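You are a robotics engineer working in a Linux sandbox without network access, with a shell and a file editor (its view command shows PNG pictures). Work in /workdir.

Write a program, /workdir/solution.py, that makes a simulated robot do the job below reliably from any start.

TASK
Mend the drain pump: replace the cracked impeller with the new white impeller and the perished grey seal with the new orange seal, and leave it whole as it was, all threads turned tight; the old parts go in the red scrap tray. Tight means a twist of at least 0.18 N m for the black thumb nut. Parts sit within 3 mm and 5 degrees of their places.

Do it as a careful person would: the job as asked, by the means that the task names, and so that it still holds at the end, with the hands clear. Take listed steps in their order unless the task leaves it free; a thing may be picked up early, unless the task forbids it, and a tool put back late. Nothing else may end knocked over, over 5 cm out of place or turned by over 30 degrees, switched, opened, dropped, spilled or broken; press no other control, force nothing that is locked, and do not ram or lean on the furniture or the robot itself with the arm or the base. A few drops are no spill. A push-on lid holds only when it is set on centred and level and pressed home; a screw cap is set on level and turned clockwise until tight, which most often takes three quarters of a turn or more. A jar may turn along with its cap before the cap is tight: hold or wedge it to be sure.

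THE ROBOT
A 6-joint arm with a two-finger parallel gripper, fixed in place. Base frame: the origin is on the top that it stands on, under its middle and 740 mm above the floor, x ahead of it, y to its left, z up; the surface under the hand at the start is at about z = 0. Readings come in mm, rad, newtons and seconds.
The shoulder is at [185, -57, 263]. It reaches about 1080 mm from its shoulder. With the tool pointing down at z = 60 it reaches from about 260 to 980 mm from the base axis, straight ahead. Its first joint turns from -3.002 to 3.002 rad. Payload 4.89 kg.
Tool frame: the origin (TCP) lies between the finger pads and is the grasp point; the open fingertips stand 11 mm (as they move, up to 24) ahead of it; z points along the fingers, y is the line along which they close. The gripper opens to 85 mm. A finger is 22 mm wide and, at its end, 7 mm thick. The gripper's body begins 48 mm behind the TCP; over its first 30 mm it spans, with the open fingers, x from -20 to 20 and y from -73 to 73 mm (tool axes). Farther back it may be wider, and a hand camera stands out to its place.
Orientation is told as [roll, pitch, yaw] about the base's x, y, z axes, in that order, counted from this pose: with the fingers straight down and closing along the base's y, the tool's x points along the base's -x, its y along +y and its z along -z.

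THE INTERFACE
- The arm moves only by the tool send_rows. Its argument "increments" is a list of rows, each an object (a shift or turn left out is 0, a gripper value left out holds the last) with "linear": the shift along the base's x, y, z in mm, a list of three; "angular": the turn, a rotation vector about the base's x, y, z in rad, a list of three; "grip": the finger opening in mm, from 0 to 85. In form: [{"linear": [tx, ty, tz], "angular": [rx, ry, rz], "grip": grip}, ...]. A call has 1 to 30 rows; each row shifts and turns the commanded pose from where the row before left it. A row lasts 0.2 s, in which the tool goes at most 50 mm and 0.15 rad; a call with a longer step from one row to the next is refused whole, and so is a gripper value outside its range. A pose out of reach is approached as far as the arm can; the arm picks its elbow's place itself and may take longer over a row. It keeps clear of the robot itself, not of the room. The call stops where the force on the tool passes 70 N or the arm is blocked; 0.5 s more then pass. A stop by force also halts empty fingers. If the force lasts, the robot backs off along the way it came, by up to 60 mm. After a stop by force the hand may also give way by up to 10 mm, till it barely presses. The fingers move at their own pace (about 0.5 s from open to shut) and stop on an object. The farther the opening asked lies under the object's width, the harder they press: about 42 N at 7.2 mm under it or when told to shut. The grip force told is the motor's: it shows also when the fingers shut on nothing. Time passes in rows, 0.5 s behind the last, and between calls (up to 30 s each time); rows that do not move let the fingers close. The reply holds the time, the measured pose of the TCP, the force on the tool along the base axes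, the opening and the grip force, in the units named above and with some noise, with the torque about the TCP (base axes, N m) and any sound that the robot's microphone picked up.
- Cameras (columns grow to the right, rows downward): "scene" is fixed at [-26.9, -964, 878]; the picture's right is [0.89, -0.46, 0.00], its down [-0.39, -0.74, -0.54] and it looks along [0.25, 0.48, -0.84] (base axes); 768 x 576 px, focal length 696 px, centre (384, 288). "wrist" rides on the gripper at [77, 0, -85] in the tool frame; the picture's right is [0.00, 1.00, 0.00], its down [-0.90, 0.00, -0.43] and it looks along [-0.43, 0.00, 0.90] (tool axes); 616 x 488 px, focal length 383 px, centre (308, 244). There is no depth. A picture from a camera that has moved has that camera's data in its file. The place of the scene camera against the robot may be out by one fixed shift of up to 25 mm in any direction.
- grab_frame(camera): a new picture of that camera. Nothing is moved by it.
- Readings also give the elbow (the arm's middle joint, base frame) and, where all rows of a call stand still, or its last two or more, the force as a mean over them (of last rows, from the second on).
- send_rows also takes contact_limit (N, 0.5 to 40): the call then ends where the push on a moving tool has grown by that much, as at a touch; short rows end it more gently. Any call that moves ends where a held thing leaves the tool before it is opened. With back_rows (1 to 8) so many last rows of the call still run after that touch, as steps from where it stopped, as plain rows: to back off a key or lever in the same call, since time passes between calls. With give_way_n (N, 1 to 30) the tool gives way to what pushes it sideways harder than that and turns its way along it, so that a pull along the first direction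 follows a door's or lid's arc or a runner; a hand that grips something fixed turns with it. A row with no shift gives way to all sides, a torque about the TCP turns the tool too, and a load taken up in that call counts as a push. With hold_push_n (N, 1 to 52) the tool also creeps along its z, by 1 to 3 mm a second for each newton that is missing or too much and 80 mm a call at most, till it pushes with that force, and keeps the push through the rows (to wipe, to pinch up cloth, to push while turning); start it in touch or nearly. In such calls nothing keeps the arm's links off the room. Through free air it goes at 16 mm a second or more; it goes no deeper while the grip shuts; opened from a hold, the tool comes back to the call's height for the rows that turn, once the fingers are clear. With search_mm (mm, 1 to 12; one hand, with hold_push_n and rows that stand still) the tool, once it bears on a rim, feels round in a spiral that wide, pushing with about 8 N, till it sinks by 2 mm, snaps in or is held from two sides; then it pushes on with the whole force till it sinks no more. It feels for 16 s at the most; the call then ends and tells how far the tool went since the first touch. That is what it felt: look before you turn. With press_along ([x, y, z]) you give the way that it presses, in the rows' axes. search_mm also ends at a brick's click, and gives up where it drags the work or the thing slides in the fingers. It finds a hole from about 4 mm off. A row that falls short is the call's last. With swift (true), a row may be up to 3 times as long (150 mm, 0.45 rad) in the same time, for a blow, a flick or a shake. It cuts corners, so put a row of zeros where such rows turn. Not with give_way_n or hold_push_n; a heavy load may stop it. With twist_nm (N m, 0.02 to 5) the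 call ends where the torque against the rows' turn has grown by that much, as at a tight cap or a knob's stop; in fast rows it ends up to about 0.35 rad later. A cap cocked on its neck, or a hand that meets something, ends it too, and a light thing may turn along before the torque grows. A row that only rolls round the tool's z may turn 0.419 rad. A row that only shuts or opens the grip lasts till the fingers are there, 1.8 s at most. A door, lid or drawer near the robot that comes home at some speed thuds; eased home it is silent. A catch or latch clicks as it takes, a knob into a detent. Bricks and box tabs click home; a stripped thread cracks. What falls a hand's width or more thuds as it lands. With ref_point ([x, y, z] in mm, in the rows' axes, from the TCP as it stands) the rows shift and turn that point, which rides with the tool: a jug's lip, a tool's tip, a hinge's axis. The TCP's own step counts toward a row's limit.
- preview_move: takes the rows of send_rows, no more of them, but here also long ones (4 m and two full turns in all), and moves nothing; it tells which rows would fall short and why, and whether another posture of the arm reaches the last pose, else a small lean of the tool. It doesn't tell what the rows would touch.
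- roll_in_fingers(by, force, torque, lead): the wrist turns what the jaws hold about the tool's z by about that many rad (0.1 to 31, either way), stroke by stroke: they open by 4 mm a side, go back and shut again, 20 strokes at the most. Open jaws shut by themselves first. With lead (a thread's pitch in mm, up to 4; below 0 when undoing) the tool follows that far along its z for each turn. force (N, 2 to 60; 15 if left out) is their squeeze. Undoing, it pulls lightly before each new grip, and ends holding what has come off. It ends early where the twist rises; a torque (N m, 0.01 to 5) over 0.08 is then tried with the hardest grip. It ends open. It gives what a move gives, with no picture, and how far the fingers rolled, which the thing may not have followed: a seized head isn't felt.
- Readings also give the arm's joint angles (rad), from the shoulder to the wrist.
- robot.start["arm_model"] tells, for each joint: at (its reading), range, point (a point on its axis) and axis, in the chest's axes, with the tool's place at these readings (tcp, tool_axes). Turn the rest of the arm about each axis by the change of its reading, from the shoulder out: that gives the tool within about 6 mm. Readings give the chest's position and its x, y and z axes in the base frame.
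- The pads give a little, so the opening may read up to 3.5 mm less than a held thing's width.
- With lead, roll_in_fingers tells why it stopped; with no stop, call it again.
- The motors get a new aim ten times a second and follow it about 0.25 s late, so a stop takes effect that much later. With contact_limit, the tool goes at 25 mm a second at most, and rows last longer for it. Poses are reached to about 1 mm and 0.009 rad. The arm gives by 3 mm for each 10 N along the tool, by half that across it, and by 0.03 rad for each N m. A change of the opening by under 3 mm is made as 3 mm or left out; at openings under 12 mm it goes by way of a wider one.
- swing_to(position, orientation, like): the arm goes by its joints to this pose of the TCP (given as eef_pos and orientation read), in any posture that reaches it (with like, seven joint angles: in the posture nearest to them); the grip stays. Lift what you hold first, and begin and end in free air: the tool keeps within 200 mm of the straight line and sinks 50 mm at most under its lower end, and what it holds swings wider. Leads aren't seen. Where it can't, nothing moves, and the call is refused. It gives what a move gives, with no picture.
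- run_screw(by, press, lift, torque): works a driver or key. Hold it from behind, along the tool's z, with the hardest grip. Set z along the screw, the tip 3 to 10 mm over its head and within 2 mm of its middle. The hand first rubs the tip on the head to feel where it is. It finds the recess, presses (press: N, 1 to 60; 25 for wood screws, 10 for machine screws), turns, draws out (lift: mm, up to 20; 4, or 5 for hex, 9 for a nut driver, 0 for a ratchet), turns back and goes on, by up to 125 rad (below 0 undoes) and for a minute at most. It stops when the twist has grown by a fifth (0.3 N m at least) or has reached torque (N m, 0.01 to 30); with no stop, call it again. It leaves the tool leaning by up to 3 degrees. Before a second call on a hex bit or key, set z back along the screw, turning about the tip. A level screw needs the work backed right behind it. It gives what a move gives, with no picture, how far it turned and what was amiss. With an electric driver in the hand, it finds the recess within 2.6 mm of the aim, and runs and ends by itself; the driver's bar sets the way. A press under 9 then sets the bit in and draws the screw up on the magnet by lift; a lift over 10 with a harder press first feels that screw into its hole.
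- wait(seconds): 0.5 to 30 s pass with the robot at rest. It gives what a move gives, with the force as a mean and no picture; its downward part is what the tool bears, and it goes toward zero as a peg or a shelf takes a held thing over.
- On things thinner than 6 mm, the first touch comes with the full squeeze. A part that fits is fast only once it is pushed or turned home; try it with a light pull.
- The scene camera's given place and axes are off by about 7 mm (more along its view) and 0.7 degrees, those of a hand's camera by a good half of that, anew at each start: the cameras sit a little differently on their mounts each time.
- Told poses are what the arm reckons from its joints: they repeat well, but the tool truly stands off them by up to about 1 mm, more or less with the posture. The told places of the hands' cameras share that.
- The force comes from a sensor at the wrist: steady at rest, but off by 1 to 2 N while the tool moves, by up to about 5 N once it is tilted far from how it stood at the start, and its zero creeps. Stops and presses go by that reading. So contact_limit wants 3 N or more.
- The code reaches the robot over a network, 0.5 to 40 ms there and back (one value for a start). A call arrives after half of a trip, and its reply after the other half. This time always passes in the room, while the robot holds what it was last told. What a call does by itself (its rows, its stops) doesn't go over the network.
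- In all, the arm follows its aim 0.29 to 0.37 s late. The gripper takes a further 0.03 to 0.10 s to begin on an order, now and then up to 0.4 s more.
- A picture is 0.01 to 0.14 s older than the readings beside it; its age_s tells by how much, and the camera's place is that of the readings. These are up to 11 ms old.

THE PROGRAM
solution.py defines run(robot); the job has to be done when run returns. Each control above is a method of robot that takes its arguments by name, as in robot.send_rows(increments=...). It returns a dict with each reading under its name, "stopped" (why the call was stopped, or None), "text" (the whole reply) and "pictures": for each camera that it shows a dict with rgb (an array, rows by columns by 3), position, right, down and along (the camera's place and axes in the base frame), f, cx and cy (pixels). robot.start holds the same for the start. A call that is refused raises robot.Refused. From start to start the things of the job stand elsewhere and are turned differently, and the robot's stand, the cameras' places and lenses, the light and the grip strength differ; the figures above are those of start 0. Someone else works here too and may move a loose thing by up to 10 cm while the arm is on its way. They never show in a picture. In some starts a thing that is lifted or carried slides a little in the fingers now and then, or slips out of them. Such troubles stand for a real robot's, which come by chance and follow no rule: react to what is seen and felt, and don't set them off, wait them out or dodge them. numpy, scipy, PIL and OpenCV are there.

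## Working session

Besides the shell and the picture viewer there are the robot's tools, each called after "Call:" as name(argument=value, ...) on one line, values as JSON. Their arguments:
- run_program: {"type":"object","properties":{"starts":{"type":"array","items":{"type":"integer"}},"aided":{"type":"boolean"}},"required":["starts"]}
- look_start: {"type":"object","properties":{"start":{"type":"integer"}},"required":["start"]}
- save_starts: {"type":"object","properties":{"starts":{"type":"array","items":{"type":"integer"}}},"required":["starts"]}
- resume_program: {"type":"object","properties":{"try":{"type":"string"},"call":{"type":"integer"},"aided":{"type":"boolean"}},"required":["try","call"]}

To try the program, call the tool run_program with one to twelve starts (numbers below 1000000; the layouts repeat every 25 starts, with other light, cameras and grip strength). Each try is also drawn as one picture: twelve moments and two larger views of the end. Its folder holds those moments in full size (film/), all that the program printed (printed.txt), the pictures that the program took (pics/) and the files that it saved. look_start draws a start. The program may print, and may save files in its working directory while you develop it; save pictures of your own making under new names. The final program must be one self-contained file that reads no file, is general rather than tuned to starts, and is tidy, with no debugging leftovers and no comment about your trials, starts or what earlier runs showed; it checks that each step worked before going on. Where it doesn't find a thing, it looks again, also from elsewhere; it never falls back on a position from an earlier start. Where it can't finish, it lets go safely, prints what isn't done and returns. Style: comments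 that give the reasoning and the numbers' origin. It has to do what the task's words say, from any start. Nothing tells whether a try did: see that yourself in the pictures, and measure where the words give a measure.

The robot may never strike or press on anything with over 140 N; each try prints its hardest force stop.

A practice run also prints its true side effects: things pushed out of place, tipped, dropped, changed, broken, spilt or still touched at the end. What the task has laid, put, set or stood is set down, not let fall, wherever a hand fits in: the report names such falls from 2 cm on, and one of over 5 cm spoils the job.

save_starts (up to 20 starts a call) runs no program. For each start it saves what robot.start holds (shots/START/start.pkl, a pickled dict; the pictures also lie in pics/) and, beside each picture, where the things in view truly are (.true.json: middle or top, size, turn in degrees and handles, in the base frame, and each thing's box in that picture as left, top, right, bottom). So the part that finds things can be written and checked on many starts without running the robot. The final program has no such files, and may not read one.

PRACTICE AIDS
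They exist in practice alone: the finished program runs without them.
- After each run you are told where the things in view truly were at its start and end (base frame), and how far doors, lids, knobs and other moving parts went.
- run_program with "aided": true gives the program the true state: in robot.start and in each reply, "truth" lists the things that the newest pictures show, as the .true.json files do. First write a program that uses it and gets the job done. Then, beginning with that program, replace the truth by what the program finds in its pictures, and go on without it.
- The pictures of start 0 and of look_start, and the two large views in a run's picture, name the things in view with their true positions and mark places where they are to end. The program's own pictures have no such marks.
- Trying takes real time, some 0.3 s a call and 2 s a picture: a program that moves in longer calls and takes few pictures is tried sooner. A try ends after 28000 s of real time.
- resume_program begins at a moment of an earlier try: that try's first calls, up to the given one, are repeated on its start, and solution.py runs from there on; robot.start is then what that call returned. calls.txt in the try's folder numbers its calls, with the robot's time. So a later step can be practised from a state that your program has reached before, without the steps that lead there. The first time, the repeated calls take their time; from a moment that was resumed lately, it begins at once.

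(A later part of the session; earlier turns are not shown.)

```bash
cd /workdir && cat src/g_job.py
```

```text
PITCHES = (-0.62, 1.05)  # near the ground; beyond the first the camera is too low, beyond the second the wrist


class Handling(Cell):
    """Takes parts up and sets them down, wherever and however they lie."""

    def __init__(self, robot):
        super().__init__(robot)
        self.scrap = [self.old_impeller, self.old_seal]
        self.tried = []  # the poses chosen so far in this step

    def room_for(self, tools, grasp, scene, own=None):
        """The first of these poses at which the hand touches nothing, and the gap it leaves to other things."""
        for tool in tools:
            middles, radii = self.arm.balls(tool, grasp.opening, grasp.width)
            # A fingertip's corner stands 1.5 mm out of its ball.
            if np.min(middles[:, 2] - radii - self.ground.height(middles, radii - 2)) < 2.5:
                continue
            if own and np.min(own.gaps(middles) - radii) < 0.5:
                continue
            # The hand comes down from above, and then goes along its fingers.
            back = -STANDOFF * tool.R[:, 2]
            way = middles + np.array([0 * back, back / 4, back / 2, back, back + 30 * UP, back + 60 * UP])[:, None]
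            gap = np.min(scene.gaps(way.reshape(-1, 3)).reshape(len(way), -1) - radii)
            gap = min(gap, np.min(self.ground.gaps(middles) - radii))
            if gap > 1:
                return tool, min(gap, 15)
        return None, 0

    def best(self, options):
        """Of (cost, pose, ...) options, the cheapest that is in reach."""
        def cost(option):
            own, tool = option[:2]
            again = sum(np.linalg.norm(tool.p - old.p) < 30 and tool.angle_to(old) < 0.4 for old in self.tried)
            return own + 0.5 * abs(self.arm.roll_at(tool) - self.arm.roll) + 15 * again

        for option in sorted(options, key=cost):
            tool = option[1]
            off_stops = abs(self.arm.roll_at(tool)) < ROLL - 0.3 * tool.lean
            if off_stops and self.arm.reaches(tool, self.clear()):
                self.tried.append(tool)
                return option[1:]
        return None

    def grasp_options(self, part):
        """The ways to take a loose part. The hand should lean little, and be able to stand the part upright."""
        scene, own = self.scene(part), Shape().plus(part.shape, part.pose)
        for rank, grasp in enumerate(part.grasps):
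            for yaw, pitch in itertools.product(grasp.yaws, np.arange(-20, 22) * 0.15):
                aim = part.pose * grasp.tool(yaw, pitch)
                if aim.lean > PITCHES[1]:
                    continue
                # Where the fingers have no room, they may grip higher up or off their middle.
                tools = (aim.raised(up) * Pose([off, 0, 0]) for off in (0, -6, 6) for up in np.arange(0, 11, 1.5))
                biting = (tool for tool in tools if grasp.bite(tool.inverse() * part.pose) > 1.5)
                tool, gap = self.room_for(biting, grasp, scene, own)
                if tool:
                    cost = 40 * tool.lean + np.linalg.norm(tool.p - aim.p) + 10 * rank - gap
                    if part not in self.scrap:
                        cost += 80 * abs(pitch - np.clip(pitch, *PITCHES))
                        cost += 30 * (not self.fits_on(part, grasp, tool.inverse() * part.pose))
                    yield cost, tool, grasp

    def fits_on(self, part, grasp, held):
        """Whether a part held so can go on the pump. The chamber goes on one way round only."""
        tool = self.seat(part) * held.inverse()
        right_way = part is not self.chamber or abs(self.arm.roll_at(tool)) < ROLL
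        return grasp is part.grasps[0] and tool.lean < 0.25 and right_way

    def pick_up(self, part):
        choice = self.best(self.grasp_options(part))
        if not choice:
            raise Lost(part, "the hand can't get at the")
        tool, grasp = choice
        on_part = part.pose.inverse() * tool
        self.line_up(part, lambda: (part.pose * on_part).ahead(-STANDOFF), grasp.opening)
        self.close_on(part, grasp, part.pose * on_part, part.pose)

    def close_on(self, part, grasp, tool, pose):
        """From just short of a part: in, shut, check by the width that it is held, and lift it."""
        arm = self.arm
        if arm.lower(tool, up=-tool.R[:, 2]):
            raise Mishap(f'the fingers met something beside the {part.name}')
        # Not all the way at once: fingers that miss would drag along whatever stands beside the part.
        for opening in (max(0, grasp.width - 6), 0):
            arm.grip(opening, 1)
            if abs(arm.opening - grasp.width) > 2.5:
                arm.grip(grasp.opening)
                raise Lost(part, 'the fingers missed the')
        self.lift(part, grasp, pose)

    def lift(self, part, grasp, pose):
        """Draws the part in the fingers straight up, till it is clear of all that guided it."""
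        arm, before = self.arm, (part.where, part.pose)
        self.grasp, self.held = grasp, arm.tool.inverse() * pose
        self.held.p[1] -= self.held(grasp.level * UP)[1] + grasp.aside  # the pads centre it
        self.record(part, 'hand')
        self.look()
        if arm.feel(arm.tool.p[2] + 25, 40, 2.5):
            self.let_go(*before)
            raise Lost(part, 'something holds back the')

    def let_go(self, where, pose=None):
        arm = self.arm
        arm.ease()
        self.record(self.load, where, pose)
        arm.grip(self.grasp.opening - 2)
        arm.creep(arm.tool.ahead(-STANDOFF), 10, 10)

    def laying_options(self, place):
        """The ways to bring the load down on a place, as nearly upright as the hand can turn it."""
        part, scene, square = self.load, self.scene(None), self.held.inverse()
        corners = part.shape.corners
        pitch = math.atan2(self.held.R[0, 2], -self.held.R[2, 2])
        for yaw, share in itertools.product(AROUND, (1, 0.8, 0.5, 0)):
            tip = share * np.clip(pitch, *PITCHES) - pitch
            axes = turn(yaw * UP) @ turn(tip * square.R[:, 1])
            x, y, _ = place - axes @ (part.top / 2 * UP)
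            aim = Pose([x, y, place[2] + corners[:, 2].min() - (corners @ axes[2]).min()], axes) * square
            tool, gap = self.room_for((aim.raised(up) for up in np.arange(0, 11, 2)), self.grasp, scene)
            if tool:
                yield 40 * tool.lean + (45 if part in self.scrap else 80) * abs(tip) + tool.p[2] - aim.p[2] - gap, tool

    def set_down(self, pose, where):
        """Lowers the load till it rests, at about this pose; opens, and looks how it has come to lie."""
        arm, part, goal = self.arm, self.load, pose * self.held.inverse()
        # A part that hangs askew swings level before it is felt.
        if not (arm.lower(goal.raised(2.5), 3) or arm.feel(goal.p[2] - 28)) or arm.tool.p[2] > goal.p[2] + 10:
            raise Mishap(f"the {part.name} didn't come to rest where it should")
        self.let_go(where, pose)
        if pose.tilt > 0.05 or not self.follow(part, self.look()):
            self.locate(part)

    def free_places(self):
        """Places that are bare and level and leave room round the load, the nearest to the pump first."""
        chart, need = self.ground.chart, 75 if self.load is self.chamber else 30
        gap = np.minimum(self.ground.bare - need, self.ground.room - 90)
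        for shape, pose in self.bodies(None):
            gap = np.minimum(gap, -chart.depth(chart.hull(pose(shape.corners))) - need - 40)
        reach = chart.away(self.arm.hub)
        # The hand moves most freely at middling reach, and well ahead of the mast behind the arm.
        cramped = np.max([CRAMPED - reach, reach - 750, self.arm.hub[0] + 50 - chart.xy[..., 0], 0 * reach], 0)
        cost = chart.away(self.pump.pose.p) + 10 * np.maximum(0, -gap) + 3 * cramped + 1e4 * (reach < 340)
        for tool in self.tried:
            cost += 300 * (chart.away(tool.p) < 50)
        return [np.r_[xy, self.ground.height(xy)] for xy in chart.peaks(-cost, -1e4, 40, 30)]

    def park(self):
        """Sets the load down on a free place, to be fetched later."""
        for place in self.free_places():
            # The upright hand has to reach it there, also if it ends up a little nearer to the robot.
            nearer = place[:2] + 25 * unit(self.arm.hub - place[:2])
            if not self.arm.reaches(self.arm.rolled(nearer, place[2] + self.load.grasps[0].level, 0), self.clear()):
                continue
            choice = self.best(sorted(self.laying_options(place), key=lambda o: o[0])[:8])
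            if choice:
                pose = choice[0] * self.held
                self.arm.travel(choice[0].raised(25), self.clear())
                self.look()
                return self.set_down(pose, 'loose')
        raise Mishap(f'there is no place in reach for the {self.load.name}')

    def lay_in_tray(self, along):
        """Lays the load in the tray, this far along it."""
        choice = self.best(self.laying_options(self.tray.pose([along, 0, TRAY_FLOOR])))
        if not choice:
            raise Mishap('the scrap tray is out of reach')
        in_tray = self.tray.pose.inverse() * choice[0] * self.held
        self.line_up(self.tray, lambda: (self.tray.pose * in_tray * self.held.inverse()).ahead(-120))
        self.arm.creep((self.tray.pose * in_tray * self.held.inverse()).ahead(-50), 5, 10)
        self.set_down(self.tray.pose * in_tray, 'tray')

    def fetch(self, part):
        """Gets a part into the hand so that it can go on. One that has tipped is stood up first, in stages."""
        for _ in range(6):
            if part.where == 'loose':
                self.pick_up(part)
            if self.fits_on(part, self.grasp, self.held):
                return
            self.park()
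        raise Mishap(f"the {part.name} doesn't stay upright")


STROKE = 2 * ROLL  # what the wrist turns in one go


class Job(Handling):
    """The repair, step by step."""

    def over_pump(self, poses, across=False):
        """Of these poses the one whose fingers stay clear of the studs, with the least wrist roll."""
        def cost(tool):
            off_line = abs(math.sin(tool.yaw - self.pump.pose.yaw - across * PI / 2))
            roll = self.arm.roll_at(tool)
            # Of two that are as good the nearer wins, or the hand would swing to and fro between them.
            return 10 * off_line + abs(roll) + 0.1 * abs(roll - self.arm.roll) + 100 * (abs(roll) > 3)
        return min(poses, key=cost)

    def over_shaft(self, z):
        return self.over_pump(hand(self.pump.pose.p, z, self.pump.pose.yaw + half) for half in (0, PI))

    def grasp_at(self, part, pose):
        grasp = part.grasps[0]
        return self.over_pump((pose * grasp.tool(yaw) for yaw in grasp.yaws), part is self.chamber)

    def view_of(self, part):
        """A close picture of the chamber or the impeller on the pump."""
        return self.line_up(self.pump, lambda: self.grasp_at(part, self.seat(part)).raised(40), part.grasps[0].opening)

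    def askew(self, part, pose):
        """Whether a part on the pump is turned from its place by over 3.5 degrees, of the 5 allowed."""
        return part.period > 0 and abs(wrap(pose.yaw - self.pump.pose.yaw, part.period)) > math.radians(3.5)

    # The nuts

    def at_nut(self, nut, roll, risen):
        return self.arm.rolled(self.seat(nut).p, EAR + risen + nut.grasps[0].tool(0).p[2], roll)

    def reach_nut(self, nut, roll):
        """Brings the open fingers round a nut on its stud. Gives how high over the ear it stands."""
        view = self.line_up(self.pump, lambda: self.at_nut(nut, roll, STANDOFF), nut.grasps[0].opening)
        risen = np.clip(self.on_seat(nut, view).p[2] - EAR, 0, THREAD)
        if self.arm.lower(self.at_nut(nut, roll, risen)):
            raise Mishap(f'the fingers met something beside the {nut.name}')
        return risen

    def regrip(self, nut, roll, risen, hard=False):
        """Opens, rolls the wrist back and takes the nut anew."""
        arm, grasp = self.arm, nut.grasps[0]
        if arm.opening < grasp.width + 5:
            arm.grip(grasp.opening - 3)
        if abs(arm.roll - roll) > 0.1:
            arm.spin(arm.roll - roll)
        arm.settle(self.at_nut(nut, roll, risen))
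        arm.grip(0 if hard else grasp.width - 2.3)
        if abs(arm.opening - grasp.width) > 1.8:
            raise Lost(nut, 'the fingers missed the')

    def threaded(self):
        """A light pull on the nut in the fingers: tells whether its thread holds it."""
        holds = self.arm.feel(self.arm.tool.p[2] + 5, 4, 1.0)
        if holds:
            self.arm.ease()
        return holds

    def unscrew(self, nut):
        arm, risen = self.arm, self.reach_nut(nut, ROLL)
        for stroke in range(14):
            self.regrip(nut, ROLL, risen, hard=stroke == 0)
            arm.spin(STROKE, LEAD)
            risen = min(THREAD, risen + LEAD * STROKE / (2 * PI))
            held = arm.tool.inverse() * self.seat(nut).raised(risen)
            if risen == THREAD and not self.threaded():
                arm.grip(0)
                return self.lift(nut, nut.grasps[0], arm.tool * held)
        raise Mishap(f"the {nut.name} doesn't come off its stud")

    def run_down(self, nut):
        """Starts a nut on its thread and runs it down to 0.1 mm over the ear: alone, it would lever the chamber up."""
        arm, risen, caught = self.arm, self.reach_nut(nut, -ROLL), False
        if risen > THREAD - 2:  # the picture tells the height only so well; from the top, the turns can be counted
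            risen = THREAD
        for _ in range(13):
            self.regrip(nut, -ROLL, risen)
            if not caught:
                arm.send([{'linear': [0, 0, -1]}])  # 3 N, for the thread to take
            stroke = np.clip((risen - 0.1) / LEAD * 2 * PI, 0.1, STROKE)
            free = arm.spin(-stroke, LEAD, twist_nm=0.15)
            caught = caught or self.threaded()
            if not caught:
                arm.feel(arm.tool.p[2] - 8)
                continue
            risen -= LEAD * stroke / (2 * PI)
            if stroke < STROKE or not free:
                return arm.grip(nut.grasps[0].opening)
        raise Mishap(f"the {nut.name}'s thread doesn't take")

    def wrench(self, nut):
        """Turns a nut finger tight. It goes bit by bit and reads the twist at rest, as a jerk can set off a stop.

        The pads slip on the knurl at 0.5 to 0.7 N m, by the grip's strength. Where they slip early, the
        nut must have resisted with 0.3 N m, well over the 0.18 asked for, through 2 rad of the hand's turn.
        """
        arm, step, resisted = self.arm, 0.07, 0.0
        self.reach_nut(nut, -ROLL)
        zero = arm.twist
        for _ in range(8):
            self.regrip(nut, -ROLL, -1, hard=True)
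            for _ in range(int(STROKE / step)):
                arm.spin(-step)
                resisted += step * (arm.twist - zero > 0.3)
                if arm.twist - zero > 0.55 or resisted > 2:
                    return arm.grip(nut.grasps[0].opening)
        raise Mishap(f'the {nut.name} turns on and on')

    def tighten(self):
        """The first nut is tried again at the end, when the second has drawn the chamber down."""
        for nut in self.nuts + self.nuts[:1]:
            self.wrench(nut)

    # Taking the pump apart

    def lift_off(self, part):
        """Takes the chamber or the impeller from its seat."""
        pose = self.on_seat(part, self.view_of(part))
        pose = pose.at_height(part.seat.p[2] + np.clip(pose.p[2] - part.seat.p[2], 0, part.proud))
        self.close_on(part, part.grasps[0], self.grasp_at(part, pose), pose)

    def pull_seal(self, seal):
        """Seated, the seal leaves no wall to take: it is first drawn up by its outside."""
        arm, grasp = self.arm, seal.grasps[0]
        for squeeze in (50, 48, 45, None):
            pose = self.on_seat(seal, self.line_up(self.pump, lambda: self.over_shaft(145), 68))
            if pose.p[2] > FLANGE + 5.5:
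                break
            if squeeze is None or arm.lower(self.over_shaft(FLANGE + 1.5 + tip_ahead(56))):
                raise Mishap(f"the {seal.name} doesn't come up")
            arm.grip(squeeze, 1)
            top = arm.tool.p[2] + FLANGE + seal.proud - 0.5 - pose.p[2]
            for _ in range(12):
                if arm.tool.p[2] > top - 0.5:
                    break
                arm.send([{'linear': [0, 0, min(2.5, top - arm.tool.p[2] + 0.3)]}, STILL, STILL])
            arm.ease()
            arm.grip(68)
        tool = self.grasp_at(seal, upright(pose.p, pose.p[2], self.pump.pose.yaw))
        arm.go(tool.at_height(arm.tool.p[2]), grasp.opening)
        self.close_on(seal, grasp, tool, pose)

    def take_off(self, part):
        if part in self.nuts:
            self.unscrew(part)
        elif part is self.old_seal:
            self.pull_seal(part)
        else:
            self.lift_off(part)

    # Putting it together

    def insert(self, part, meets):
        """Lowers the load onto its seat and lets go. It could first catch with its origin at this height."""
        arm, rests = self.arm, part.seat.p[2] + part.proud
        turns = np.arange(0, 2 * PI - 0.1, part.period or PI / 12)

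        def goal(z):
            seats = (self.seat(part).at_height(z).moved([0, 0, 0, 0, 0, angle]) for angle in turns)
            return self.over_pump(seat * self.held.inverse() for seat in seats)

        def sunk():
            return (arm.tool * self.held).p[2] < rests + 3

        for attempt in range(4):
            self.line_up(self.pump, lambda: goal(meets + 14))
            if not arm.lower(goal(meets + 2), 3):
                arm.feel(goal(rests - 4).p[2], step=1.2)
            if not sunk() and attempt > 0:
                arm.send([STILL] * 5, hold_push_n=8, search_mm=3)
            if sunk():
                if part is self.chamber:
                    arm.press(10)
                return self.let_go('pump')
            arm.go(goal(meets + 14))
        self.park()  # it may sit otherwise than it seems to, so it is taken anew
        raise Mishap(f"the {part.name} doesn't go onto its place")

    def press_home(self, part, opening):
        """Pushes a part home with the fingertips, and checks by their height that it went."""
        arm, home = self.arm, part.seat.p[2] + part.top + tip_ahead(opening)
        self.on_seat(part, self.line_up(self.pump, lambda: self.over_shaft(home + STANDOFF), opening))
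        if not arm.lower(self.over_shaft(home + 10), 4):
            arm.feel(home - 3, 6)
        arm.press(47)  # push fits take 45 N at the most
        proud = arm.tool.p[2] - home
        arm.go(self.over_shaft(home + 40))
        if abs(proud) > 2:
            raise Lost(part, "pressing doesn't seat the")

    # The plan

    def put_aside(self, part):
        if part.where == 'pump':
            self.take_off(part)
        elif part.where == 'loose':
            self.pick_up(part)  # it fell, and may lie in the way
        self.park()

    def discard(self, part):
        if part.where == 'pump':
            self.take_off(part)
        elif part.where == 'loose':
            self.pick_up(part)
        if part.where == 'hand':
            self.lay_in_tray(28 if part is self.old_seal else -38)
        if part.where != 'tray':
            raise Mishap(f"the {part.name} didn't stay in the tray")

    def put_on(self, part):
        if part.where != 'pump':
            self.fetch(part)
            self.insert(part, {self.new_seal: BOSS, self.new_impeller: SHAFT, self.chamber: 115}.get(part, STUD_TOP))
        # A part may roll in the fingers at the last, and the chamber also sinks with its ears beside the studs.
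        if part.period and self.askew(part, self.on_seat(part, self.view_of(part))):
            self.lift_off(part)
            raise Mishap(f'the {part.name} went on askew')
        if part in self.nuts:
            self.run_down(part)
        elif part is not self.chamber:
            self.press_home(part, 42 if part is self.new_seal else 0)

    def inspect(self):
        """A last close look: the chamber and both nuts must be down on their seats."""
        view = self.view_of(self.chamber)
        for part in [self.chamber] + self.nuts:
            pose = self.on_seat(part, view)
            if abs(pose.p[2] - part.seat.p[2]) > 3 or self.askew(part, pose):
                raise Unfinished(f"the {part.name} doesn't sit as it should")

    def steps(self):
        yield 'find the pump and the new parts', self.calibrate, ()
        for part in self.nuts + [self.chamber]:
            yield f'take off the {part.name}', self.put_aside, (part,)
        for part in self.scrap:
            yield f'lay the {part.name} in the tray', self.discard, (part,)
        for part in [self.new_seal, self.new_impeller, self.chamber] + self.nuts:
            yield f'fit the {part.name}', self.put_on, (part,)
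        yield 'tighten the nuts', self.tighten, ()
        yield 'check the pump', self.inspect, ()

    def withdraw(self):
        """Frees the hand from whatever it touches, and lifts it clear."""
        if not self.load:
            self.arm.grip(min(85, self.arm.opening + 6))
        self.arm.rise(self.clear())

    def recover(self, trouble):
        self.withdraw()
        if isinstance(trouble, Lost):
            (self.locate if trouble.thing in self.parts else self.search)(trouble.thing)
        elif self.ground:
            self.survey()

    def persist(self, step, args):
        """Does a step. After a mishap it looks how things stand, and goes on from there."""
        self.tried, trouble = [], None
        for _ in range(8):
            try:
                if trouble:
                    self.recover(trouble)
                return step(*args)
            except Dropped:
                trouble = Lost(self.load, 'the fingers lost the')
                self.record(self.load, 'loose', self.arm.tool * self.held)
            except Mishap as mishap:
                trouble = mishap
            print(f'Mishap: {trouble}.')
        raise Unfinished(trouble)

    def leave(self):
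        """Sets down what the hand still holds, on a free place or else right where it is, and clears off."""
        with contextlib.suppress(Mishap, Unfinished):
            if self.load:
                self.park()
        with contextlib.suppress(Mishap):
            if self.load:
                self.arm.feel(0, 5, 5)
                self.let_go('loose')
        self.load, self.arm.carrying = None, False
        with contextlib.suppress(Mishap):
            self.withdraw()
            self.arm.rise(300)


def run(robot):
    job = Job(robot)
    steps = list(job.steps())
    try:
        while steps:
            job.persist(*steps[0][1:])
            del steps[0]
        print('The pump is mended.')
    except Unfinished as trouble:
        print(f'Stopped: {trouble}. Not done: ' + '; '.join(step[0] for step in steps) + '.')
    job.leave()
```

```bash
cd /workdir && cat src/a_head.py; cat dev/h4.py; cat dev/trace.py
```

```text
"""Mends the drain pump: a new impeller and a new seal go in, the old ones into the scrap tray.

The thumb nuts and the chamber are taken off and set aside, the worn parts are laid in the tray, the
new ones are pressed home, and the chamber is put back the same way round and screwed down.

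Things are found by drawing the edges of simple models onto the wrist camera's pictures; the camera
itself is first calibrated on the pump. A thing is looked at again just before it is touched, and
each step is checked by a picture, the fingers' width, a height or a force. After a mishap the
program finds out how things stand now, and goes on from there.

Units are mm, rad, N and N m; places are in the robot's base frame.
"""
import contextlib
import copy
import itertools
import math

import cv2
import numpy as np
from scipy.spatial.transform import Rotation

PI = math.pi
UP = np.array([0.0, 0.0, 1.0])
FLIP = np.diag([-1.0, 1.0, -1.0])  # the tool's axes at orientation [0, 0, 0]


def wrap(angle, period=2 * PI):
    return (angle + period / 2) % period - period / 2


def turn(vector):
    return Rotation.from_rotvec(vector).as_matrix()


def rotvec(axes):
    return Rotation.from_matrix(axes).as_rotvec()


def unit(v):
    return v / (np.linalg.norm(v, axis=-1, keepdims=True) + 1e-12)


class Pose:
    """A place and three axes (the columns of R)."""

    def __init__(self, p, R=np.eye(3)):
        self.p, self.R = np.array(p, float), R

    def __call__(self, points):
        return np.asarray(points, float) @ self.R.T + self.p

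    def __mul__(self, other):
        return Pose(self(other.p), self.R @ other.R)

    def inverse(self):
        return Pose(-self.R.T @ self.p, self.R.T)

    def moved(self, step):
        """Shifted by step[:3] and turned on the spot by step[3:], in the outer axes."""
        return Pose(self.p + step[:3], turn(step[3:]) @ self.R)

    def raised(self, dz):
        return Pose(self.p + dz * UP, self.R)

    def ahead(self, mm):
        """Shifted along its own z."""
        return Pose(self(mm * UP), self.R)

    def at_height(self, z):
        return self.raised(z - self.p[2])

    def angle_to(self, other):
        return np.linalg.norm(rotvec(other.R @ self.R.T))

    @property
    def yaw(self):
        return math.atan2(-self.R[0, 1], self.R[1, 1])

    @property
    def tilt(self):
        """A thing's angle from standing upright."""
        return math.acos(np.clip(self.R[2, 2], -1, 1))

    @property
    def lean(self):
        """The tool's angle from pointing straight down."""
        return PI - self.tilt


ORIGIN = Pose([0, 0, 0])


def upright(xy, z, yaw=0.0):
    return Pose([xy[0], xy[1], z], turn(yaw * UP))


def hand(xy, z, yaw, pitch=0.0):
    """The tool pointing down, pitched about the line along which it closes."""
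    return Pose([xy[0], xy[1], z], turn(yaw * UP) @ turn([0, pitch, 0]) @ FLIP)


# ---- harness: puts the new parts near the robot's foot, and lets the job fetch them ----
import random
def _shove(self, part, rng):
    arm, was = self.arm, part.pose
    self.pick_up(part); arm.rise(self.clear())
    for k in range(60):
        to = was.p + rng.uniform(80, 100) * turn(rng.uniform(-0.8, 0.8) * (1 + k / 40) * UP) @ np.r_[unit(arm.hub - was.p[:2]), 0]
        out = np.r_[to[:2] - arm.hub, 0]
        if np.linalg.norm(out) < 205 or self.scene(None).gaps(to[None] + 5 * UP)[0] < 45 or self.ground.chart.at(self.ground.bare, to) < 28: continue
        tool = arm.rolled(to, self.ground.height(to) + 48, rng.uniform(0, 2.3)).moved(np.r_[0, 0, 0, rng.choice([0.3, 0.45]) * np.cross(UP, unit(out))])
        tool.p[:2] += to[:2] - (tool * self.held).p[:2]
        if self.room_for([tool], self.grasp, self.scene(None))[0] and arm.reaches(tool, self.clear()): break
    else:
        print('no place'); return self.park()
    arm.travel(tool.ahead(-STANDOFF), self.clear()); arm.creep(tool, 5, 5)
    self.record(part, 'loose', was); arm.grip(self.grasp.opening + 6, 3); arm.creep(arm.tool.ahead(-STANDOFF), 10, 10)
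    arm.travel(arm.rolled(self.pump.pose.p, 220, 0), 200)
    print('HARNESS', part.name, 'r %.0f' % np.linalg.norm(out), 'call', _N[0]); _log('HARNESS drop')
Job.shove = _shove
def _use(self, part):
    self.fetch(part); print('fetched, call', _N[0]); self.arm.travel(self.over_shaft(230), self.clear()); self.park()
Job.use = _use
def _steps(self):
    yield 'find', self.calibrate, ()
    rng = random.Random(repr(self.robot.start['eef_pos']) + str(int(self.robot.start['pictures']['scene']['rgb'].sum())))
    for part in (self.new_impeller, self.new_seal):
        yield 'shove', self.shove, (part, rng)
        yield 'use', self.use, (part,)
Job.steps = _steps


# ---- development tracing (not part of the final program) ----
import functools, pickle, time, traceback, os
cv2.setNumThreads(1)
_T0 = time.time(); _LOG = open('log.txt', 'a', buffering=1); _D = [0]; _N = [0]; _TRUTH = {}; _CLK = [0.0]; _JOB = [None]
def _f(x):
    if isinstance(x, Pose): return '<%.1f %.1f %.1f y%.3f l%.3f>' % (*x.p, x.yaw, min(x.lean, x.tilt) if x.lean < 1.1 or x.tilt < 1.1 else x.tilt) + ("v" if x.lean < 1.1 else "")
    if isinstance(x, Thing): return x.name
    if isinstance(x, (float, np.floating)): return '%.2f' % x
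    if isinstance(x, np.ndarray): return str(np.round(x, 2).tolist()) if x.size < 8 else 'arr'
    if isinstance(x, (tuple, list)): return '(' + ', '.join(_f(q) for q in x[:6]) + ')'
    if isinstance(x, (str, int, bool, np.bool_)) or x is None: return str(x)
    return type(x).__name__
def _log(*a): _LOG.write('%4d %6.1f w%4.0f ' % (_N[0], _CLK[0], time.time() - _T0) + ' ' * _D[0] + ' '.join(a) + '\n')
def _wrap(owner, name, enter=True):
    fn = owner[name] if isinstance(owner, dict) else getattr(owner, name)
    @functools.wraps(fn)
    def w(*a, **k):
        args = ' '.join(_f(q) for q in a if not isinstance(q, (Cell, Arm)) and not callable(q) or isinstance(q, Pose))
        if enter: _log('>', name, args)
        _D[0] += enter
        try: r = fn(*a, **k)
        except Exception as e:
            _D[0] -= enter; _log('!', name, repr(e)); raise
        _D[0] -= enter
        if not enter: _log('=', name, args, '->', _f(r))
        elif r is not None: _log('<', name, _f(r))
        return r
    owner.__setitem__(name, w) if isinstance(owner, dict) else setattr(owner, name, w)
class _Spy:
    def __init__(self, robot): self._r = robot; self.start = robot.start; self.Refused = robot.Refused
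    def __getattr__(self, name):
        def call(**k):
            r = getattr(self._r, name)(**k); _N[0] += 1; _CLK[0] = r.get('clock', _CLK[0])
            if name == 'grab_frame':
                j = _JOB[0]
                pickle.dump(dict(n=_N[0], camera=k['camera'], tool=(j.arm.tool.p, j.arm.tool.R), opening=j.arm.opening, fault=j.fault, gains=j.gains, truth=r.get('truth'), load=j.load and j.load.name, held=j.held and (j.held.p, j.held.R)), open('views.pkl', 'ab'))
                _log('. picture', k['camera'])
            elif name == 'preview_move': _log('. preview', str(r.get('would fall short', 'ok'))[:150])
            else:
                extra = {q: v for q, v in r.items() if q not in ('stopped', 'text', 'clock', 'eef_pos', 'orientation', 'contact_force', 'mean force', 'torque', 'grip_width', 'grip_force', 'joint angles', 'elbow', 'chest position', 'chest axes', 'truth', 'pictures', "joints allow a turn about the tool's z of") and not q.startswith('stopped')}
                _log('.', '%dr' % len(k.get('increments', ())), str(r['eef_pos']), str(r['orientation']), 'F' + str(r.get('mean force', r['contact_force'])), 'Tz%.2f g%.1f/%.0f j%.2f' % (r['torque'][2], r['grip_width'], r['grip_force'], r['joint angles'][6]), (r['stopped'] or '')[8:60], str({q: v for q, v in k.items() if q != 'increments'} or ''), str(extra or '')[:300])
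            seen = {}
            for t in r.get('truth') or []:
                seen.setdefault(t['name'], []).append((t.get('centre', t.get('top')), t.get('yaw'), t.get('tilt')))
            for q, v in seen.items():
                new = [x for x in v if x not in _TRUTH.get(q, [])]
                if new: _log('    TRUTH', q, str(new))
                _TRUTH[q] = v if len(v) > 1 or 'nut' not in q else (v + [x for x in _TRUTH.get(q, []) if x not in v])[:2]
            return r
        return call
for _c in (Job, Handling):
    for _n, _v in list(vars(_c).items()):
        if callable(_v) and _n not in ('over_pump', 'over_shaft', 'grasp_at', 'at_nut', '__init__', 'steps', 'persist', 'take_off', 'room_for', 'grasp_options', 'laying_options', 'fits_on'): _wrap(_c, _n)
for _n in ('find_pump', 'calibrate', 'spot', 'search', 'follow', 'line_up', 'check_load', 'record', 'survey', 'locate', 'found', 'on_seat'): _wrap(Cell, _n)
for _n in ('lower', 'feel', 'press', 'ease'): _wrap(Arm, _n)
_fit = fit
_wrap(globals(), 'fit', False); _wrap(globals(), 'sightings', False)
_through = Hunt.through
def _hunt(self, middles):
    global fit
    keep, fit = fit, _fit; t = time.process_time()
    try: r = _through(self, middles)
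    finally: fit = keep
    _log('= hunt', _f(self.pose), _f(self.merit), 'cpu %.0f' % (time.process_time() - t)); return r
Hunt.through = _hunt
_init = Cell.__init__
def _new(self, robot): _JOB[0] = self; _init(self, robot)
Cell.__init__ = _new
_run = run
def run(robot):
    try: _run(_Spy(robot))
    except Exception:
        _LOG.write(traceback.format_exc()); print(traceback.format_exc()[-600:])
    print('t %.0f wall %.0f cpu %.0f calls %d' % (_CLK[0], time.time() - _T0, time.process_time(), _N[0]))
```

```bash
cd /workdir && awk '$1>=120 && $1<=140' runs/043_start15/log.txt | cut -c1-260 | head -80; echo ......; grep -n "missed" runs/043_start11/log.txt | head; cat runs/043_start11/printed.txt; cat runs/040_start10/printed.txt | cut -c1-400
```

```text
 120  186.4 w 290   . 1r [144.7, -310.7, 242.1] [0.292, -0.136, 0.688] F[-0.4, -1.0, -1.2] Tz-0.05 g0.0/35 j-2.34  {'contact_limit': 10} 
 121  186.4 w 291   . picture wrist
 121  186.4 w 295   = hunt <124.0 -235.1 9.4 y2.844 l0.005> 1.28 cpu 3
 121  186.4 w 295   > found new impeller <124.0 -235.1 9.4 y2.844 l0.005> <206.6 -210.1 9.0 y0.595 l0.000>
 121  186.4 w 295    > record new impeller loose <124.1 -235.1 9.0 y2.844 l0.000>
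 121  186.4 w 295 > use new impeller
 121  186.4 w 295  > fetch new impeller
 121  186.4 w 295   > pick_up new impeller
 121  186.4 w 295    > best generator
 122  186.4 w 299     . preview row 4, 5, 6 (row 4: the arm would meet the robot's body; short by 51.0 mm and 0.0 rad; another posture of the arm reaches the last pose)
 123  186.4 w 299     . preview row 6, 7, 8 (row 6: the arm would meet the robot's body; short by 50.0 mm and 0.0 rad; another posture of the arm reaches the last pose)
 124  186.4 w 300     . preview row 9, 10, 11 (row 9: the arm would meet the robot's body; short by 50.0 mm and 0.0 rad; another posture of the arm reaches the last pose)
 125  186.4 w 300     . preview row 5, 6, 7 (row 5: the arm would meet the robot's body; short by 72.0 mm and 0.0 rad; another posture of the arm reaches the last pose)
 126  186.4 w 300     . preview row 5, 6, 7 (row 5: the arm would meet the robot's body; short by 6.0 mm and 0.0 rad; another posture of the arm reaches the last pose)
 127  186.4 w 300     . preview row 7, 8, 9, 10, 11 (row 7: the arm would meet the robot's body; short by 48.0 mm and 0.0 rad; another posture of the arm reaches the last pose)
 128  186.4 w 300     . preview ok
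 128  186.4 w 300    < best (<123.2 -237.9 47.8 y-1.868 l0.150>v, Grasp)
 128  186.4 w 300    > line_up new impeller 26
 129  191.3 w 302     . 2r [144.6, -310.9, 248.2] [0.292, -0.136, 0.688] F[-1.2, -0.5, -0.6] Tz-0.11 g0.0/36 j-2.34   
 130  196.1 w 306     . 21r [121.2, -242.9, 247.8] [-0.006, 0.156, -1.873] F[0.0, -0.2, -1.0] Tz-0.05 g26.0/0 j-0.01   
 131  197.1 w 307     . 2r [121.5, -242.9, 222.5] [0.002, 0.145, -1.871] F[-1.1, 0.0, -0.3] Tz-0.05 g26.0/0 j-0.01   
 132  203.3 w 315     . 15r [121.6, -243.1, 83.4] [0.002, 0.149, -1.862] F[-1.4, -0.1, -0.5] Tz-0.06 g26.0/0 j-0.02  {'contact_limit': 10} 
 133  203.3 w 315     . picture wrist
 133  203.3 w 315     > follow new impeller View
 133  203.3 w 315      = fit (View) Shape <124.1 -235.1 9.0 y2.844 l0.000> -> (<124.1 -235.5 9.0 y2.854 l0.000>, 0.10)
 133  203.3 w 315      = fit (View) Shape <124.1 -236.0 9.0 y2.844 l0.000> -> (<124.1 -235.5 9.0 y2.856 l0.000>, 0.10)
 133  203.3 w 315     < follow False
 133  203.3 w 315    ! line_up Lost("the picture doesn't show the new impeller")
 133  203.3 w 315   ! pick_up Lost("the picture doesn't show the new impeller")
 133  203.3 w 315  ! fetch Lost("the picture doesn't show the new impeller")
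 133  203.3 w 315 ! use Lost("the picture doesn't show the new impeller")
 133  203.3 w 315 > recover Lost
 133  203.3 w 315  > withdraw 
 134  204.4 w 317   . 1r [122.3, -242.4, 83.5] [0.002, 0.147, -1.862] F[-0.93, -0.19, -0.55] Tz-0.05 g32.0/0 j-0.02   
 135  205.9 w 319   . 4r [121.6, -242.8, 199.4] [0.002, 0.147, -1.862] F[-0.8, 0.4, -0.7] Tz-0.06 g32.0/0 j-0.02   
 135  205.9 w 319  > locate new impeller
 136  206.9 w 320   . 2r [121.8, -242.9, 230.7] [0.002, 0.147, -1.862] F[-0.5, -0.5, -1.1] Tz-0.04 g32.0/0 j-0.02   
 137  211.8 w 327   . 21r [153.4, -339.1, 250.8] [0.18, -0.082, 0.693] F[-0.6, 0.3, -1.0] Tz-0.06 g0.0/36 j-2.34   
 138  211.8 w 328   . picture wrist
 139  215.0 w 332   . 13r [150.5, -334.6, 232.5] [0.103, 0.196, -0.836] F[-0.6, -0.3, -0.6] Tz-0.04 g0.0/35 j-0.80   
 140  216.5 w 334   . 3r [151.4, -334.8, 209.8] [0.094, 0.194, -0.838] F[-0.9, -0.1, 0.5] Tz-0.05 g0.0/35 j-0.79  {'contact_limit': 10} 
......
230: 107  156.7 w 264    ! close_on Lost('the fingers missed the new impeller')
231: 107  156.7 w 264   ! pick_up Lost('the fingers missed the new impeller')
232: 107  156.7 w 264  ! fetch Lost('the fingers missed the new impeller')
233: 107  156.7 w 264 ! use Lost('the fingers missed the new impeller')
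324: 177  234.0 w 387    ! close_on Lost('the fingers missed the new impeller')
325: 177  234.0 w 387   ! pick_up Lost('the fingers missed the new impeller')
326: 177  234.0 w 387  ! fetch Lost('the fingers missed the new impeller')
327: 177  234.0 w 387 ! use Lost('the fingers missed the new impeller')
HARNESS new impeller r 244 call 42
Mishap: the picture doesn't show the new impeller.
Mishap: the fingers missed the new impeller.
Mishap: the fingers missed the new impeller.
fetched, call 287
HARNESS new seal r 299 call 325
Mishap: the picture doesn't show the new seal.
fetched, call 364
The pump is mended.
t 527 wall 891 cpu 47 calls 382
HARNESS drop call 164
tilt 1.12
HARNESS drop call 260
tilt 1.57
Mishap: the chamber didn't come to rest where it should.
HARNESS drop call 472
tilt 1.12
The pump is mended.
t 934 wall 2311 cpu 123 calls 568
```

```bash
cd /workdir && ls runs/043_start15/pics | head -60; grep -n "picture wrist" runs/043_start15/log.txt | awk '{print $2}' | tr '\n' ' '; cat src/b_fit.py
```

```text
000_scene.json
000_scene.png
000_wrist.json
000_wrist.png
001_scene.json
001_scene.png
003_wrist.json
003_wrist.png
006_wrist.json
006_wrist.png
008_wrist.json
008_wrist.png
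011_wrist.json
011_wrist.png
013_wrist.json
013_wrist.png
017_wrist.json
017_wrist.png
019_wrist.json
019_wrist.png
022_wrist.json
022_wrist.png
024_wrist.json
024_wrist.png
034_wrist.json
034_wrist.png
041_wrist.json
041_wrist.png
053_wrist.json
053_wrist.png
056_wrist.json
056_wrist.png
061_wrist.json
061_wrist.png
065_wrist.json
065_wrist.png
080_wrist.json
080_wrist.png
087_wrist.json
087_wrist.png
111_wrist.json
111_wrist.png
117_wrist.json
117_wrist.png
120_wrist.json
120_wrist.png
125_wrist.json
125_wrist.png
128_wrist.json
128_wrist.png
132_wrist.json
132_wrist.png
136_wrist.json
136_wrist.png
141_wrist.json
141_wrist.png
146_wrist.json
146_wrist.png
159_wrist.json
159_wrist.png
3 5 7 9 11 14 16 18 20 28 34 43 46 50 53 65 71 91 96 99 103 106 109 113 117 121 133 138 141 145 148 160 165 168 172 175 187 192 195 199 202 224 229 232 236 239 268 274 281 289 295 301 309 317 322 328 344 348 350 352 354 356 358 360 362 366 372 380 388 

class Shape:
    """A thing's visible edges, and the convex solids that make up its body."""

    def __init__(self):
        self.points = self.tangents = self.corners = self.normals = np.zeros((0, 3))
        self.levels, self.firsts = np.zeros(0), np.zeros(0, int)  # the solids' faces, and where each solid's begin
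        self.rods = []

    def edge(self, points, tangents):
        self.points = np.vstack([self.points, points])
        self.tangents = np.vstack([self.tangents, np.broadcast_to(tangents, points.shape)])
        return self

    def line(self, a, b):
        a, b = np.array(a, float), np.array(b, float)
        n = max(2, int(np.linalg.norm(b - a) / 3))
        return self.edge(a + np.outer(np.linspace(0, 1, n + 2)[1:-1], b - a), unit(b - a))

    def circle(self, radius, z, at=ORIGIN):
        out = compass(max(16, int(3 * radius)))
        return self.edge(at(radius * out + z * UP), np.cross(UP, out) @ at.R.T)

    def body(self, corners, normals, levels, firsts, at):
        self.firsts = np.r_[self.firsts, firsts + len(self.levels)]
        self.corners = np.vstack([self.corners, at(corners)])
        self.normals = np.vstack([self.normals, normals @ at.R.T])
        self.levels = np.r_[self.levels, levels + normals @ at.R.T @ at.p]
        return self

    def solid(self, outline, z0, z1, at=ORIGIN):
        flat = np.array([[c[0], c[1], 0.0] for c in outline])
        sides = unit(np.cross(np.roll(flat, -1, 0) - flat, UP))
        sides *= np.sign(sides[0] @ (flat[0] - flat.mean(0)))
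        return self.body(np.vstack([flat + z0 * UP, flat + z1 * UP]), np.vstack([sides, UP, -UP]),
                         np.r_[np.sum(sides * flat, 1), z1, -z0], 0, at)

    def block(self, outline, z0, z1):
        for z in (z0, z1):
            for a, b in zip(outline, outline[1:] + outline[:1]):
                self.line([*a, z], [*b, z])
        return self.solid(outline, z0, z1)

    def rod(self, radius, z0, z1, at=ORIGIN, rims=None):
        for z in (z0, z1) if rims is None else rims:
            self.circle(radius, z, at)
        self.rods = self.rods + [(radius, z0, z1, at)]
        return self.solid(radius * compass(24), z0, z1, at)

    def tube(self, inner, outer, z0, z1):
        self.rods = self.rods + [(outer, z0, z1, ORIGIN)]
        out = compass(24)
        for a, b in zip(out, np.roll(out, 1, 0)):
            self.solid([(inner + 0.3) * a, outer * a, outer * b, (inner + 0.3) * b], z0, z1)
        return self.circle(inner, z0).circle(inner, z1).circle(outer, z0).circle(outer, z1)

    def plus(self, other, at=ORIGIN):
        """A new shape: this one with another fixed to it."""
        both = copy.copy(self).edge(at(other.points), other.tangents @ at.R.T)
        both.rods = self.rods + [(r, z0, z1, at * own) for r, z0, z1, own in other.rods]
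        return both.body(other.corners, other.normals, other.levels, other.firsts, at)

    def beyond(self, core):
        """A new shape with only the edges that were added to this core, at thrice as many points."""
        rest, first = copy.copy(self), len(core.points)
        rest.points = np.vstack([self.points[first:] + along * self.tangents[first:] for along in (-1, 0, 1)])
        rest.tangents, rest.rods = np.tile(self.tangents[first:], (3, 1)), self.rods[len(core.rods):]
        return rest

    def edges_from(self, eye):
        """All edges, with the rods' outlines as an eye at this place sees them."""
        seen = Shape().edge(self.points, self.tangents)
        for radius, z0, z1, at in self.rods:
            x, y, _ = at.inverse()(eye)
            if math.hypot(x, y) > 2 * radius and z1 - z0 > 6:
                for side in (-1, 1):
                    angle = math.atan2(y, x) + side * math.acos(radius / math.hypot(x, y))
                    foot = radius * np.array([math.cos(angle), math.sin(angle), 0])
                    seen.line(at(foot + z0 * UP), at(foot + z1 * UP))
        return seen.points, seen.tangents

    def hides(self, points, eye):
        """Which points have one of the solids between them and the eye."""
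        # Shrunk by 0.15 mm, so that a solid doesn't hide its own front edges.
        gap = self.levels - 0.15 - points @ self.normals.T
        rate = (eye - points) @ self.normals.T
        t = gap / np.where(np.abs(rate) < 1e-9, 1e-9, rate)
        enter = np.maximum.reduceat(np.where(rate < 0, t, 0), self.firsts, 1)
        leave = np.minimum.reduceat(np.where(rate >= 0, t, 1), self.firsts, 1)
        return np.any(enter < leave, 1)

    def gaps(self, points):
        """About how far the points are from the body; below 0 inside it."""
        return np.maximum.reduceat(points @ self.normals.T - self.levels, self.firsts, 1).min(1)


def compass(n):
    angles = np.arange(n) * 2 * PI / n
    return np.stack([np.cos(angles), np.sin(angles), 0 * angles], 1)


def rectangle(x0, x1, y0, y1):
    return [(x0, y0), (x1, y0), (x1, y1), (x0, y1)]


def tip_ahead(opening):
    """How far the fingertips stand ahead of the TCP: they swing on links 57.5 mm long."""
    return math.sqrt(57.5 ** 2 - (37 - (85.4 - opening) / 2) ** 2) - 33


def fingers(opening):
    """The gripper in the tool's frame, 2 mm too large so that its edges aren't matched."""
    shape, tip = Shape(), tip_ahead(opening)
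    for side in (-1, 1):
        pad = side * (opening / 2 - 2)
        shape.solid(rectangle(-13, 13, pad, pad + side * 12), tip - 40, tip + 2)
        shape.solid(rectangle(-15, 15, pad, pad + side * 21), tip - 50, tip - 16)
        shape.solid(rectangle(-21, 21, pad, side * 75), tip - 80, tip - 36)
    return shape.solid(rectangle(-22, 22, -75, 75), -110, -46)


class View:
    """One picture, with the camera's place corrected by what calibration has found."""

    def __init__(self, picture, tool=None, opening=85.0, fault=None, gains=1.0):
        self.rgb = picture['rgb'].astype(np.float32)
        axes = np.array([picture['right'], picture['down'], picture['along']]).T
        self.told = Pose(picture['position'], Rotation.from_matrix(axes).as_matrix())
        self.f, self.centre = picture['f'], np.array([picture['cx'], picture['cy']]) - 0.5
        self.tool, self.gains = tool, gains
        self.fault = np.zeros(6) if fault is None else fault
        self.blockers = Shape() if tool is None else Shape().plus(fingers(opening), tool)
        # The power lifts the dark parts, so that black on grey still makes an edge.
        self.tone = cv2.GaussianBlur((self.rgb / 255) ** 0.7, (0, 0), 0.6)
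        self.grain = {}

    def from_tool(self):
        """The same picture, with the tool's frame for its world."""
        view, back = copy.copy(self), self.tool.inverse()
        view.told, view.blockers = back * self.told, Shape().plus(self.blockers, back)
        return view

    def behind(self, shape, pose=ORIGIN):
        """The same picture, knowing that this shape hides what lies behind it."""
        view = copy.copy(self)
        view.blockers = self.blockers.plus(shape, pose)
        return view

    def camera(self, fault=None):
        fault = self.fault if fault is None else fault
        return self.told * Pose(fault[:3], turn(fault[3:6]))

    def project(self, points, fault=None):
        local = self.camera(fault).inverse()(points)
        return self.centre + self.f * local[..., :2] / np.maximum(local[..., 2:], 1.0)

    def mask(self, colour):
        return colour(*tints(cv2.GaussianBlur(self.rgb * self.gains, (0, 0), 0.8))).astype(np.float32)

    def inside(self, pixels, margin=3):
        size = np.array(self.rgb.shape[1::-1])
        return np.all((pixels > margin) & (pixels < size - 1 - margin), -1)

    def outline(self, shape, pose, blocked=True):
        """The shape's edges in view: points in its own frame, pixels and normals there."""
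        eye = self.camera().p
        points, tangents = shape.edges_from(pose.inverse()(eye))
        pixels = self.project(pose(points))
        ahead = self.project(pose(points + 0.5 * tangents)) - pixels
        length = np.linalg.norm(ahead, axis=1)
        keep = self.inside(pixels) & (length > 0.25 * length.max()) & ~shape.hides(points, pose.inverse()(eye))
        if blocked:
            keep[keep] = ~self.blockers.hides(pose(points[keep]), eye)
        return points[keep], pixels[keep], unit(ahead[keep])[:, ::-1] * [1, -1]

    def nearest_edges(self, pixels, normals, reach):
        """Along each normal, the offset in pixels and the strength of the likeliest edge."""
        steps = np.arange(-reach - 1, reach + 1.1, 0.5)
        profile = 0
        for aside in (-1.2, 0, 1.2):
            spots = (pixels + aside * normals[:, ::-1] * [1, -1])[:, None] + normals[:, None] * steps[:, None]
            profile = profile + sample(self.tone, spots) / 3
        slope = np.linalg.norm(profile[:, 2:] - profile[:, :-2], axis=2)
        left, middle, right = slope[:, :-2], slope[:, 1:-1], slope[:, 2:]
        merit = np.where((middle >= left) & (middle > right), np.sqrt(middle), 0) * np.exp(-(steps[2:-2] / reach) ** 2)
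        pick = np.arange(len(pixels)), merit.argmax(1)
        bend = np.minimum(left[pick] - 2 * middle[pick] + right[pick], -1e-6)
        offsets = steps[2:-2][pick[1]] + np.clip(0.25 * (left[pick] - right[pick]) / bend, -0.25, 0.25)
        return offsets, np.where(merit[pick] > 0, middle[pick], 0)

    def edge_field(self, blur):
        """Edge strength by direction (as the doubled angle), spread over some pixels."""
        if blur not in self.grain:
            gx, gy = (cv2.Sobel(self.tone, cv2.CV_32F, *d) / 8 for d in ((1, 0), (0, 1)))
            field = np.dstack([(gx * gx - gy * gy).sum(2), (2 * gx * gy).sum(2)])
            field /= np.linalg.norm(field, axis=2, keepdims=True) + CLEAR_EDGE ** 2
            self.grain[blur] = cv2.GaussianBlur(field, (0, 0), blur)
        return self.grain[blur]


CLEAR_EDGE = 0.025  # step in tone per pixel; the cameras' grain stays under half of it


def sample(image, pixels):
    pixels = pixels.astype(np.float32)
    return cv2.remap(image, pixels[..., 0], pixels[..., 1], cv2.INTER_LINEAR)


def slide(view, shape, pose, span, turns=(0.0,)):
    """The best match when the shape is slid over its plane by up to span and turned."""
    scale = view.f / np.linalg.norm(view.camera().p - pose.p)
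    step = max(1.5 / scale, span / 14)
    field = view.edge_field(round(max(1.0, 0.6 * step * scale), 1))
    shifts = np.arange(-math.ceil(span / step), math.ceil(span / step) + 1) * step
    shifts = np.array([[x, y, 0] for x in shifts for y in shifts])
    best = (-1.0, pose)
    for angle in turns:
        turned = pose.moved([0, 0, 0, 0, 0, angle])
        points, _, normals = view.outline(shape, turned)
        if len(points) < 12:
            continue
        every = max(1, len(points) // 200)
        points, (nx, ny) = points[::every], normals[::every].T
        seen = sample(field, view.project(turned(points) + shifts[:, None]))
        scores = (seen[..., 0] * (nx * nx - ny * ny) + seen[..., 1] * 2 * nx * ny).mean(1)
        if scores.max() > best[0]:
            best = (scores.max(), Pose(turned.p + shifts[scores.argmax()], turned.R))
    return best


def solve(matches, pose, freedom, fault, trust):
    """Robust least squares of edge offsets over the pose and the camera's fault.

    freedom and trust hold how far each of their numbers may be expected to go; 0 fixes it.
    """
    spread = np.r_[freedom, trust]
    free = np.flatnonzero(spread)

    def offsets(x):
        moved = pose.moved(x[:6])
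        return np.concatenate([np.sum((view.project(moved(points), fault + x[6:]) - pixels) * normals, 1)
                               for view, points, pixels, normals, _ in matches])

    strength = np.concatenate([m[4] for m in matches])
    x = np.zeros(len(spread))
    first = offsets(x)
    slopes = np.stack([(offsets(1e-3 * spread[i] * np.eye(len(x))[i]) - first) / 1e-3 for i in free], 1)
    known = (np.r_[np.zeros(6), fault] / np.where(spread > 0, spread, 1))[free]
    step = np.zeros(len(free))
    for _ in range(8):
        left = first + slopes @ step
        width = max(0.35, 1.5 * np.median(np.abs(left[strength > 0.3])) if strength.max() > 0.3 else 1)
        weights = strength / (1 + (left / width) ** 2) / width ** 2
        step = -np.linalg.solve(slopes.T * weights @ slopes + np.eye(len(free)), slopes.T * weights @ first + known)
    x[free] = step * spread[free]
    return pose.moved(x[:6]), fault + x[6:]


def match(view, shape, pose, reach):
    points, pixels, normals = view.outline(shape, pose)
    if len(points) == 0:
        return view, points, pixels, normals, np.zeros(0)
    offsets, strength = view.nearest_edges(pixels, normals, reach)
    return view, points, pixels + normals * offsets[:, None], normals, strength ** 2 / (strength ** 2 + CLEAR_EDGE ** 2)


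ON_TOP = (5, 5, 0, 0, 0, 0.1)  # a thing on a level top can only slide and turn
NO_FAULT = np.zeros(6)


def fit(views, shape, pose, freedom=ON_TOP, trust=NO_FAULT, reaches=(4, 3, 2, 2, 1.5)):
    """Draws the shape onto the pictures' edges. Gives the pose and the share of edges met."""
    fault = views[0].fault
    for reach in reaches:
        matches = [match(view, shape, pose, reach) for view in views]
        if sum(len(m[1]) for m in matches) < 12:
            return pose, 0.0
        pose, fault = solve(matches, pose, freedom, fault, trust)
        for view in views:
            view.fault = fault
    return pose, float(np.mean([agreement(view, shape, pose) for view in views]))


def edges_met(view, shape, pose):
    """Which of the shape's edge points the picture shows within a pixel."""
    points, pixels, normals = view.outline(shape, pose)
    if len(points) < 12:
        return np.zeros(1, bool)
    offsets, strength = view.nearest_edges(pixels, normals, 2)
    return (np.abs(offsets) < 1) & (strength > 0.7 * CLEAR_EDGE)


def agreement(view, shape, pose):
    return float(edges_met(view, shape, pose).mean())


def evidence(views, shape, pose):
    """The edges met beyond the half that chance may give, so that a hidden shape proves nothing."""
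    return sum(np.sum(edges_met(view, shape, pose) - 0.5) for view in views) / len(shape.points)
```

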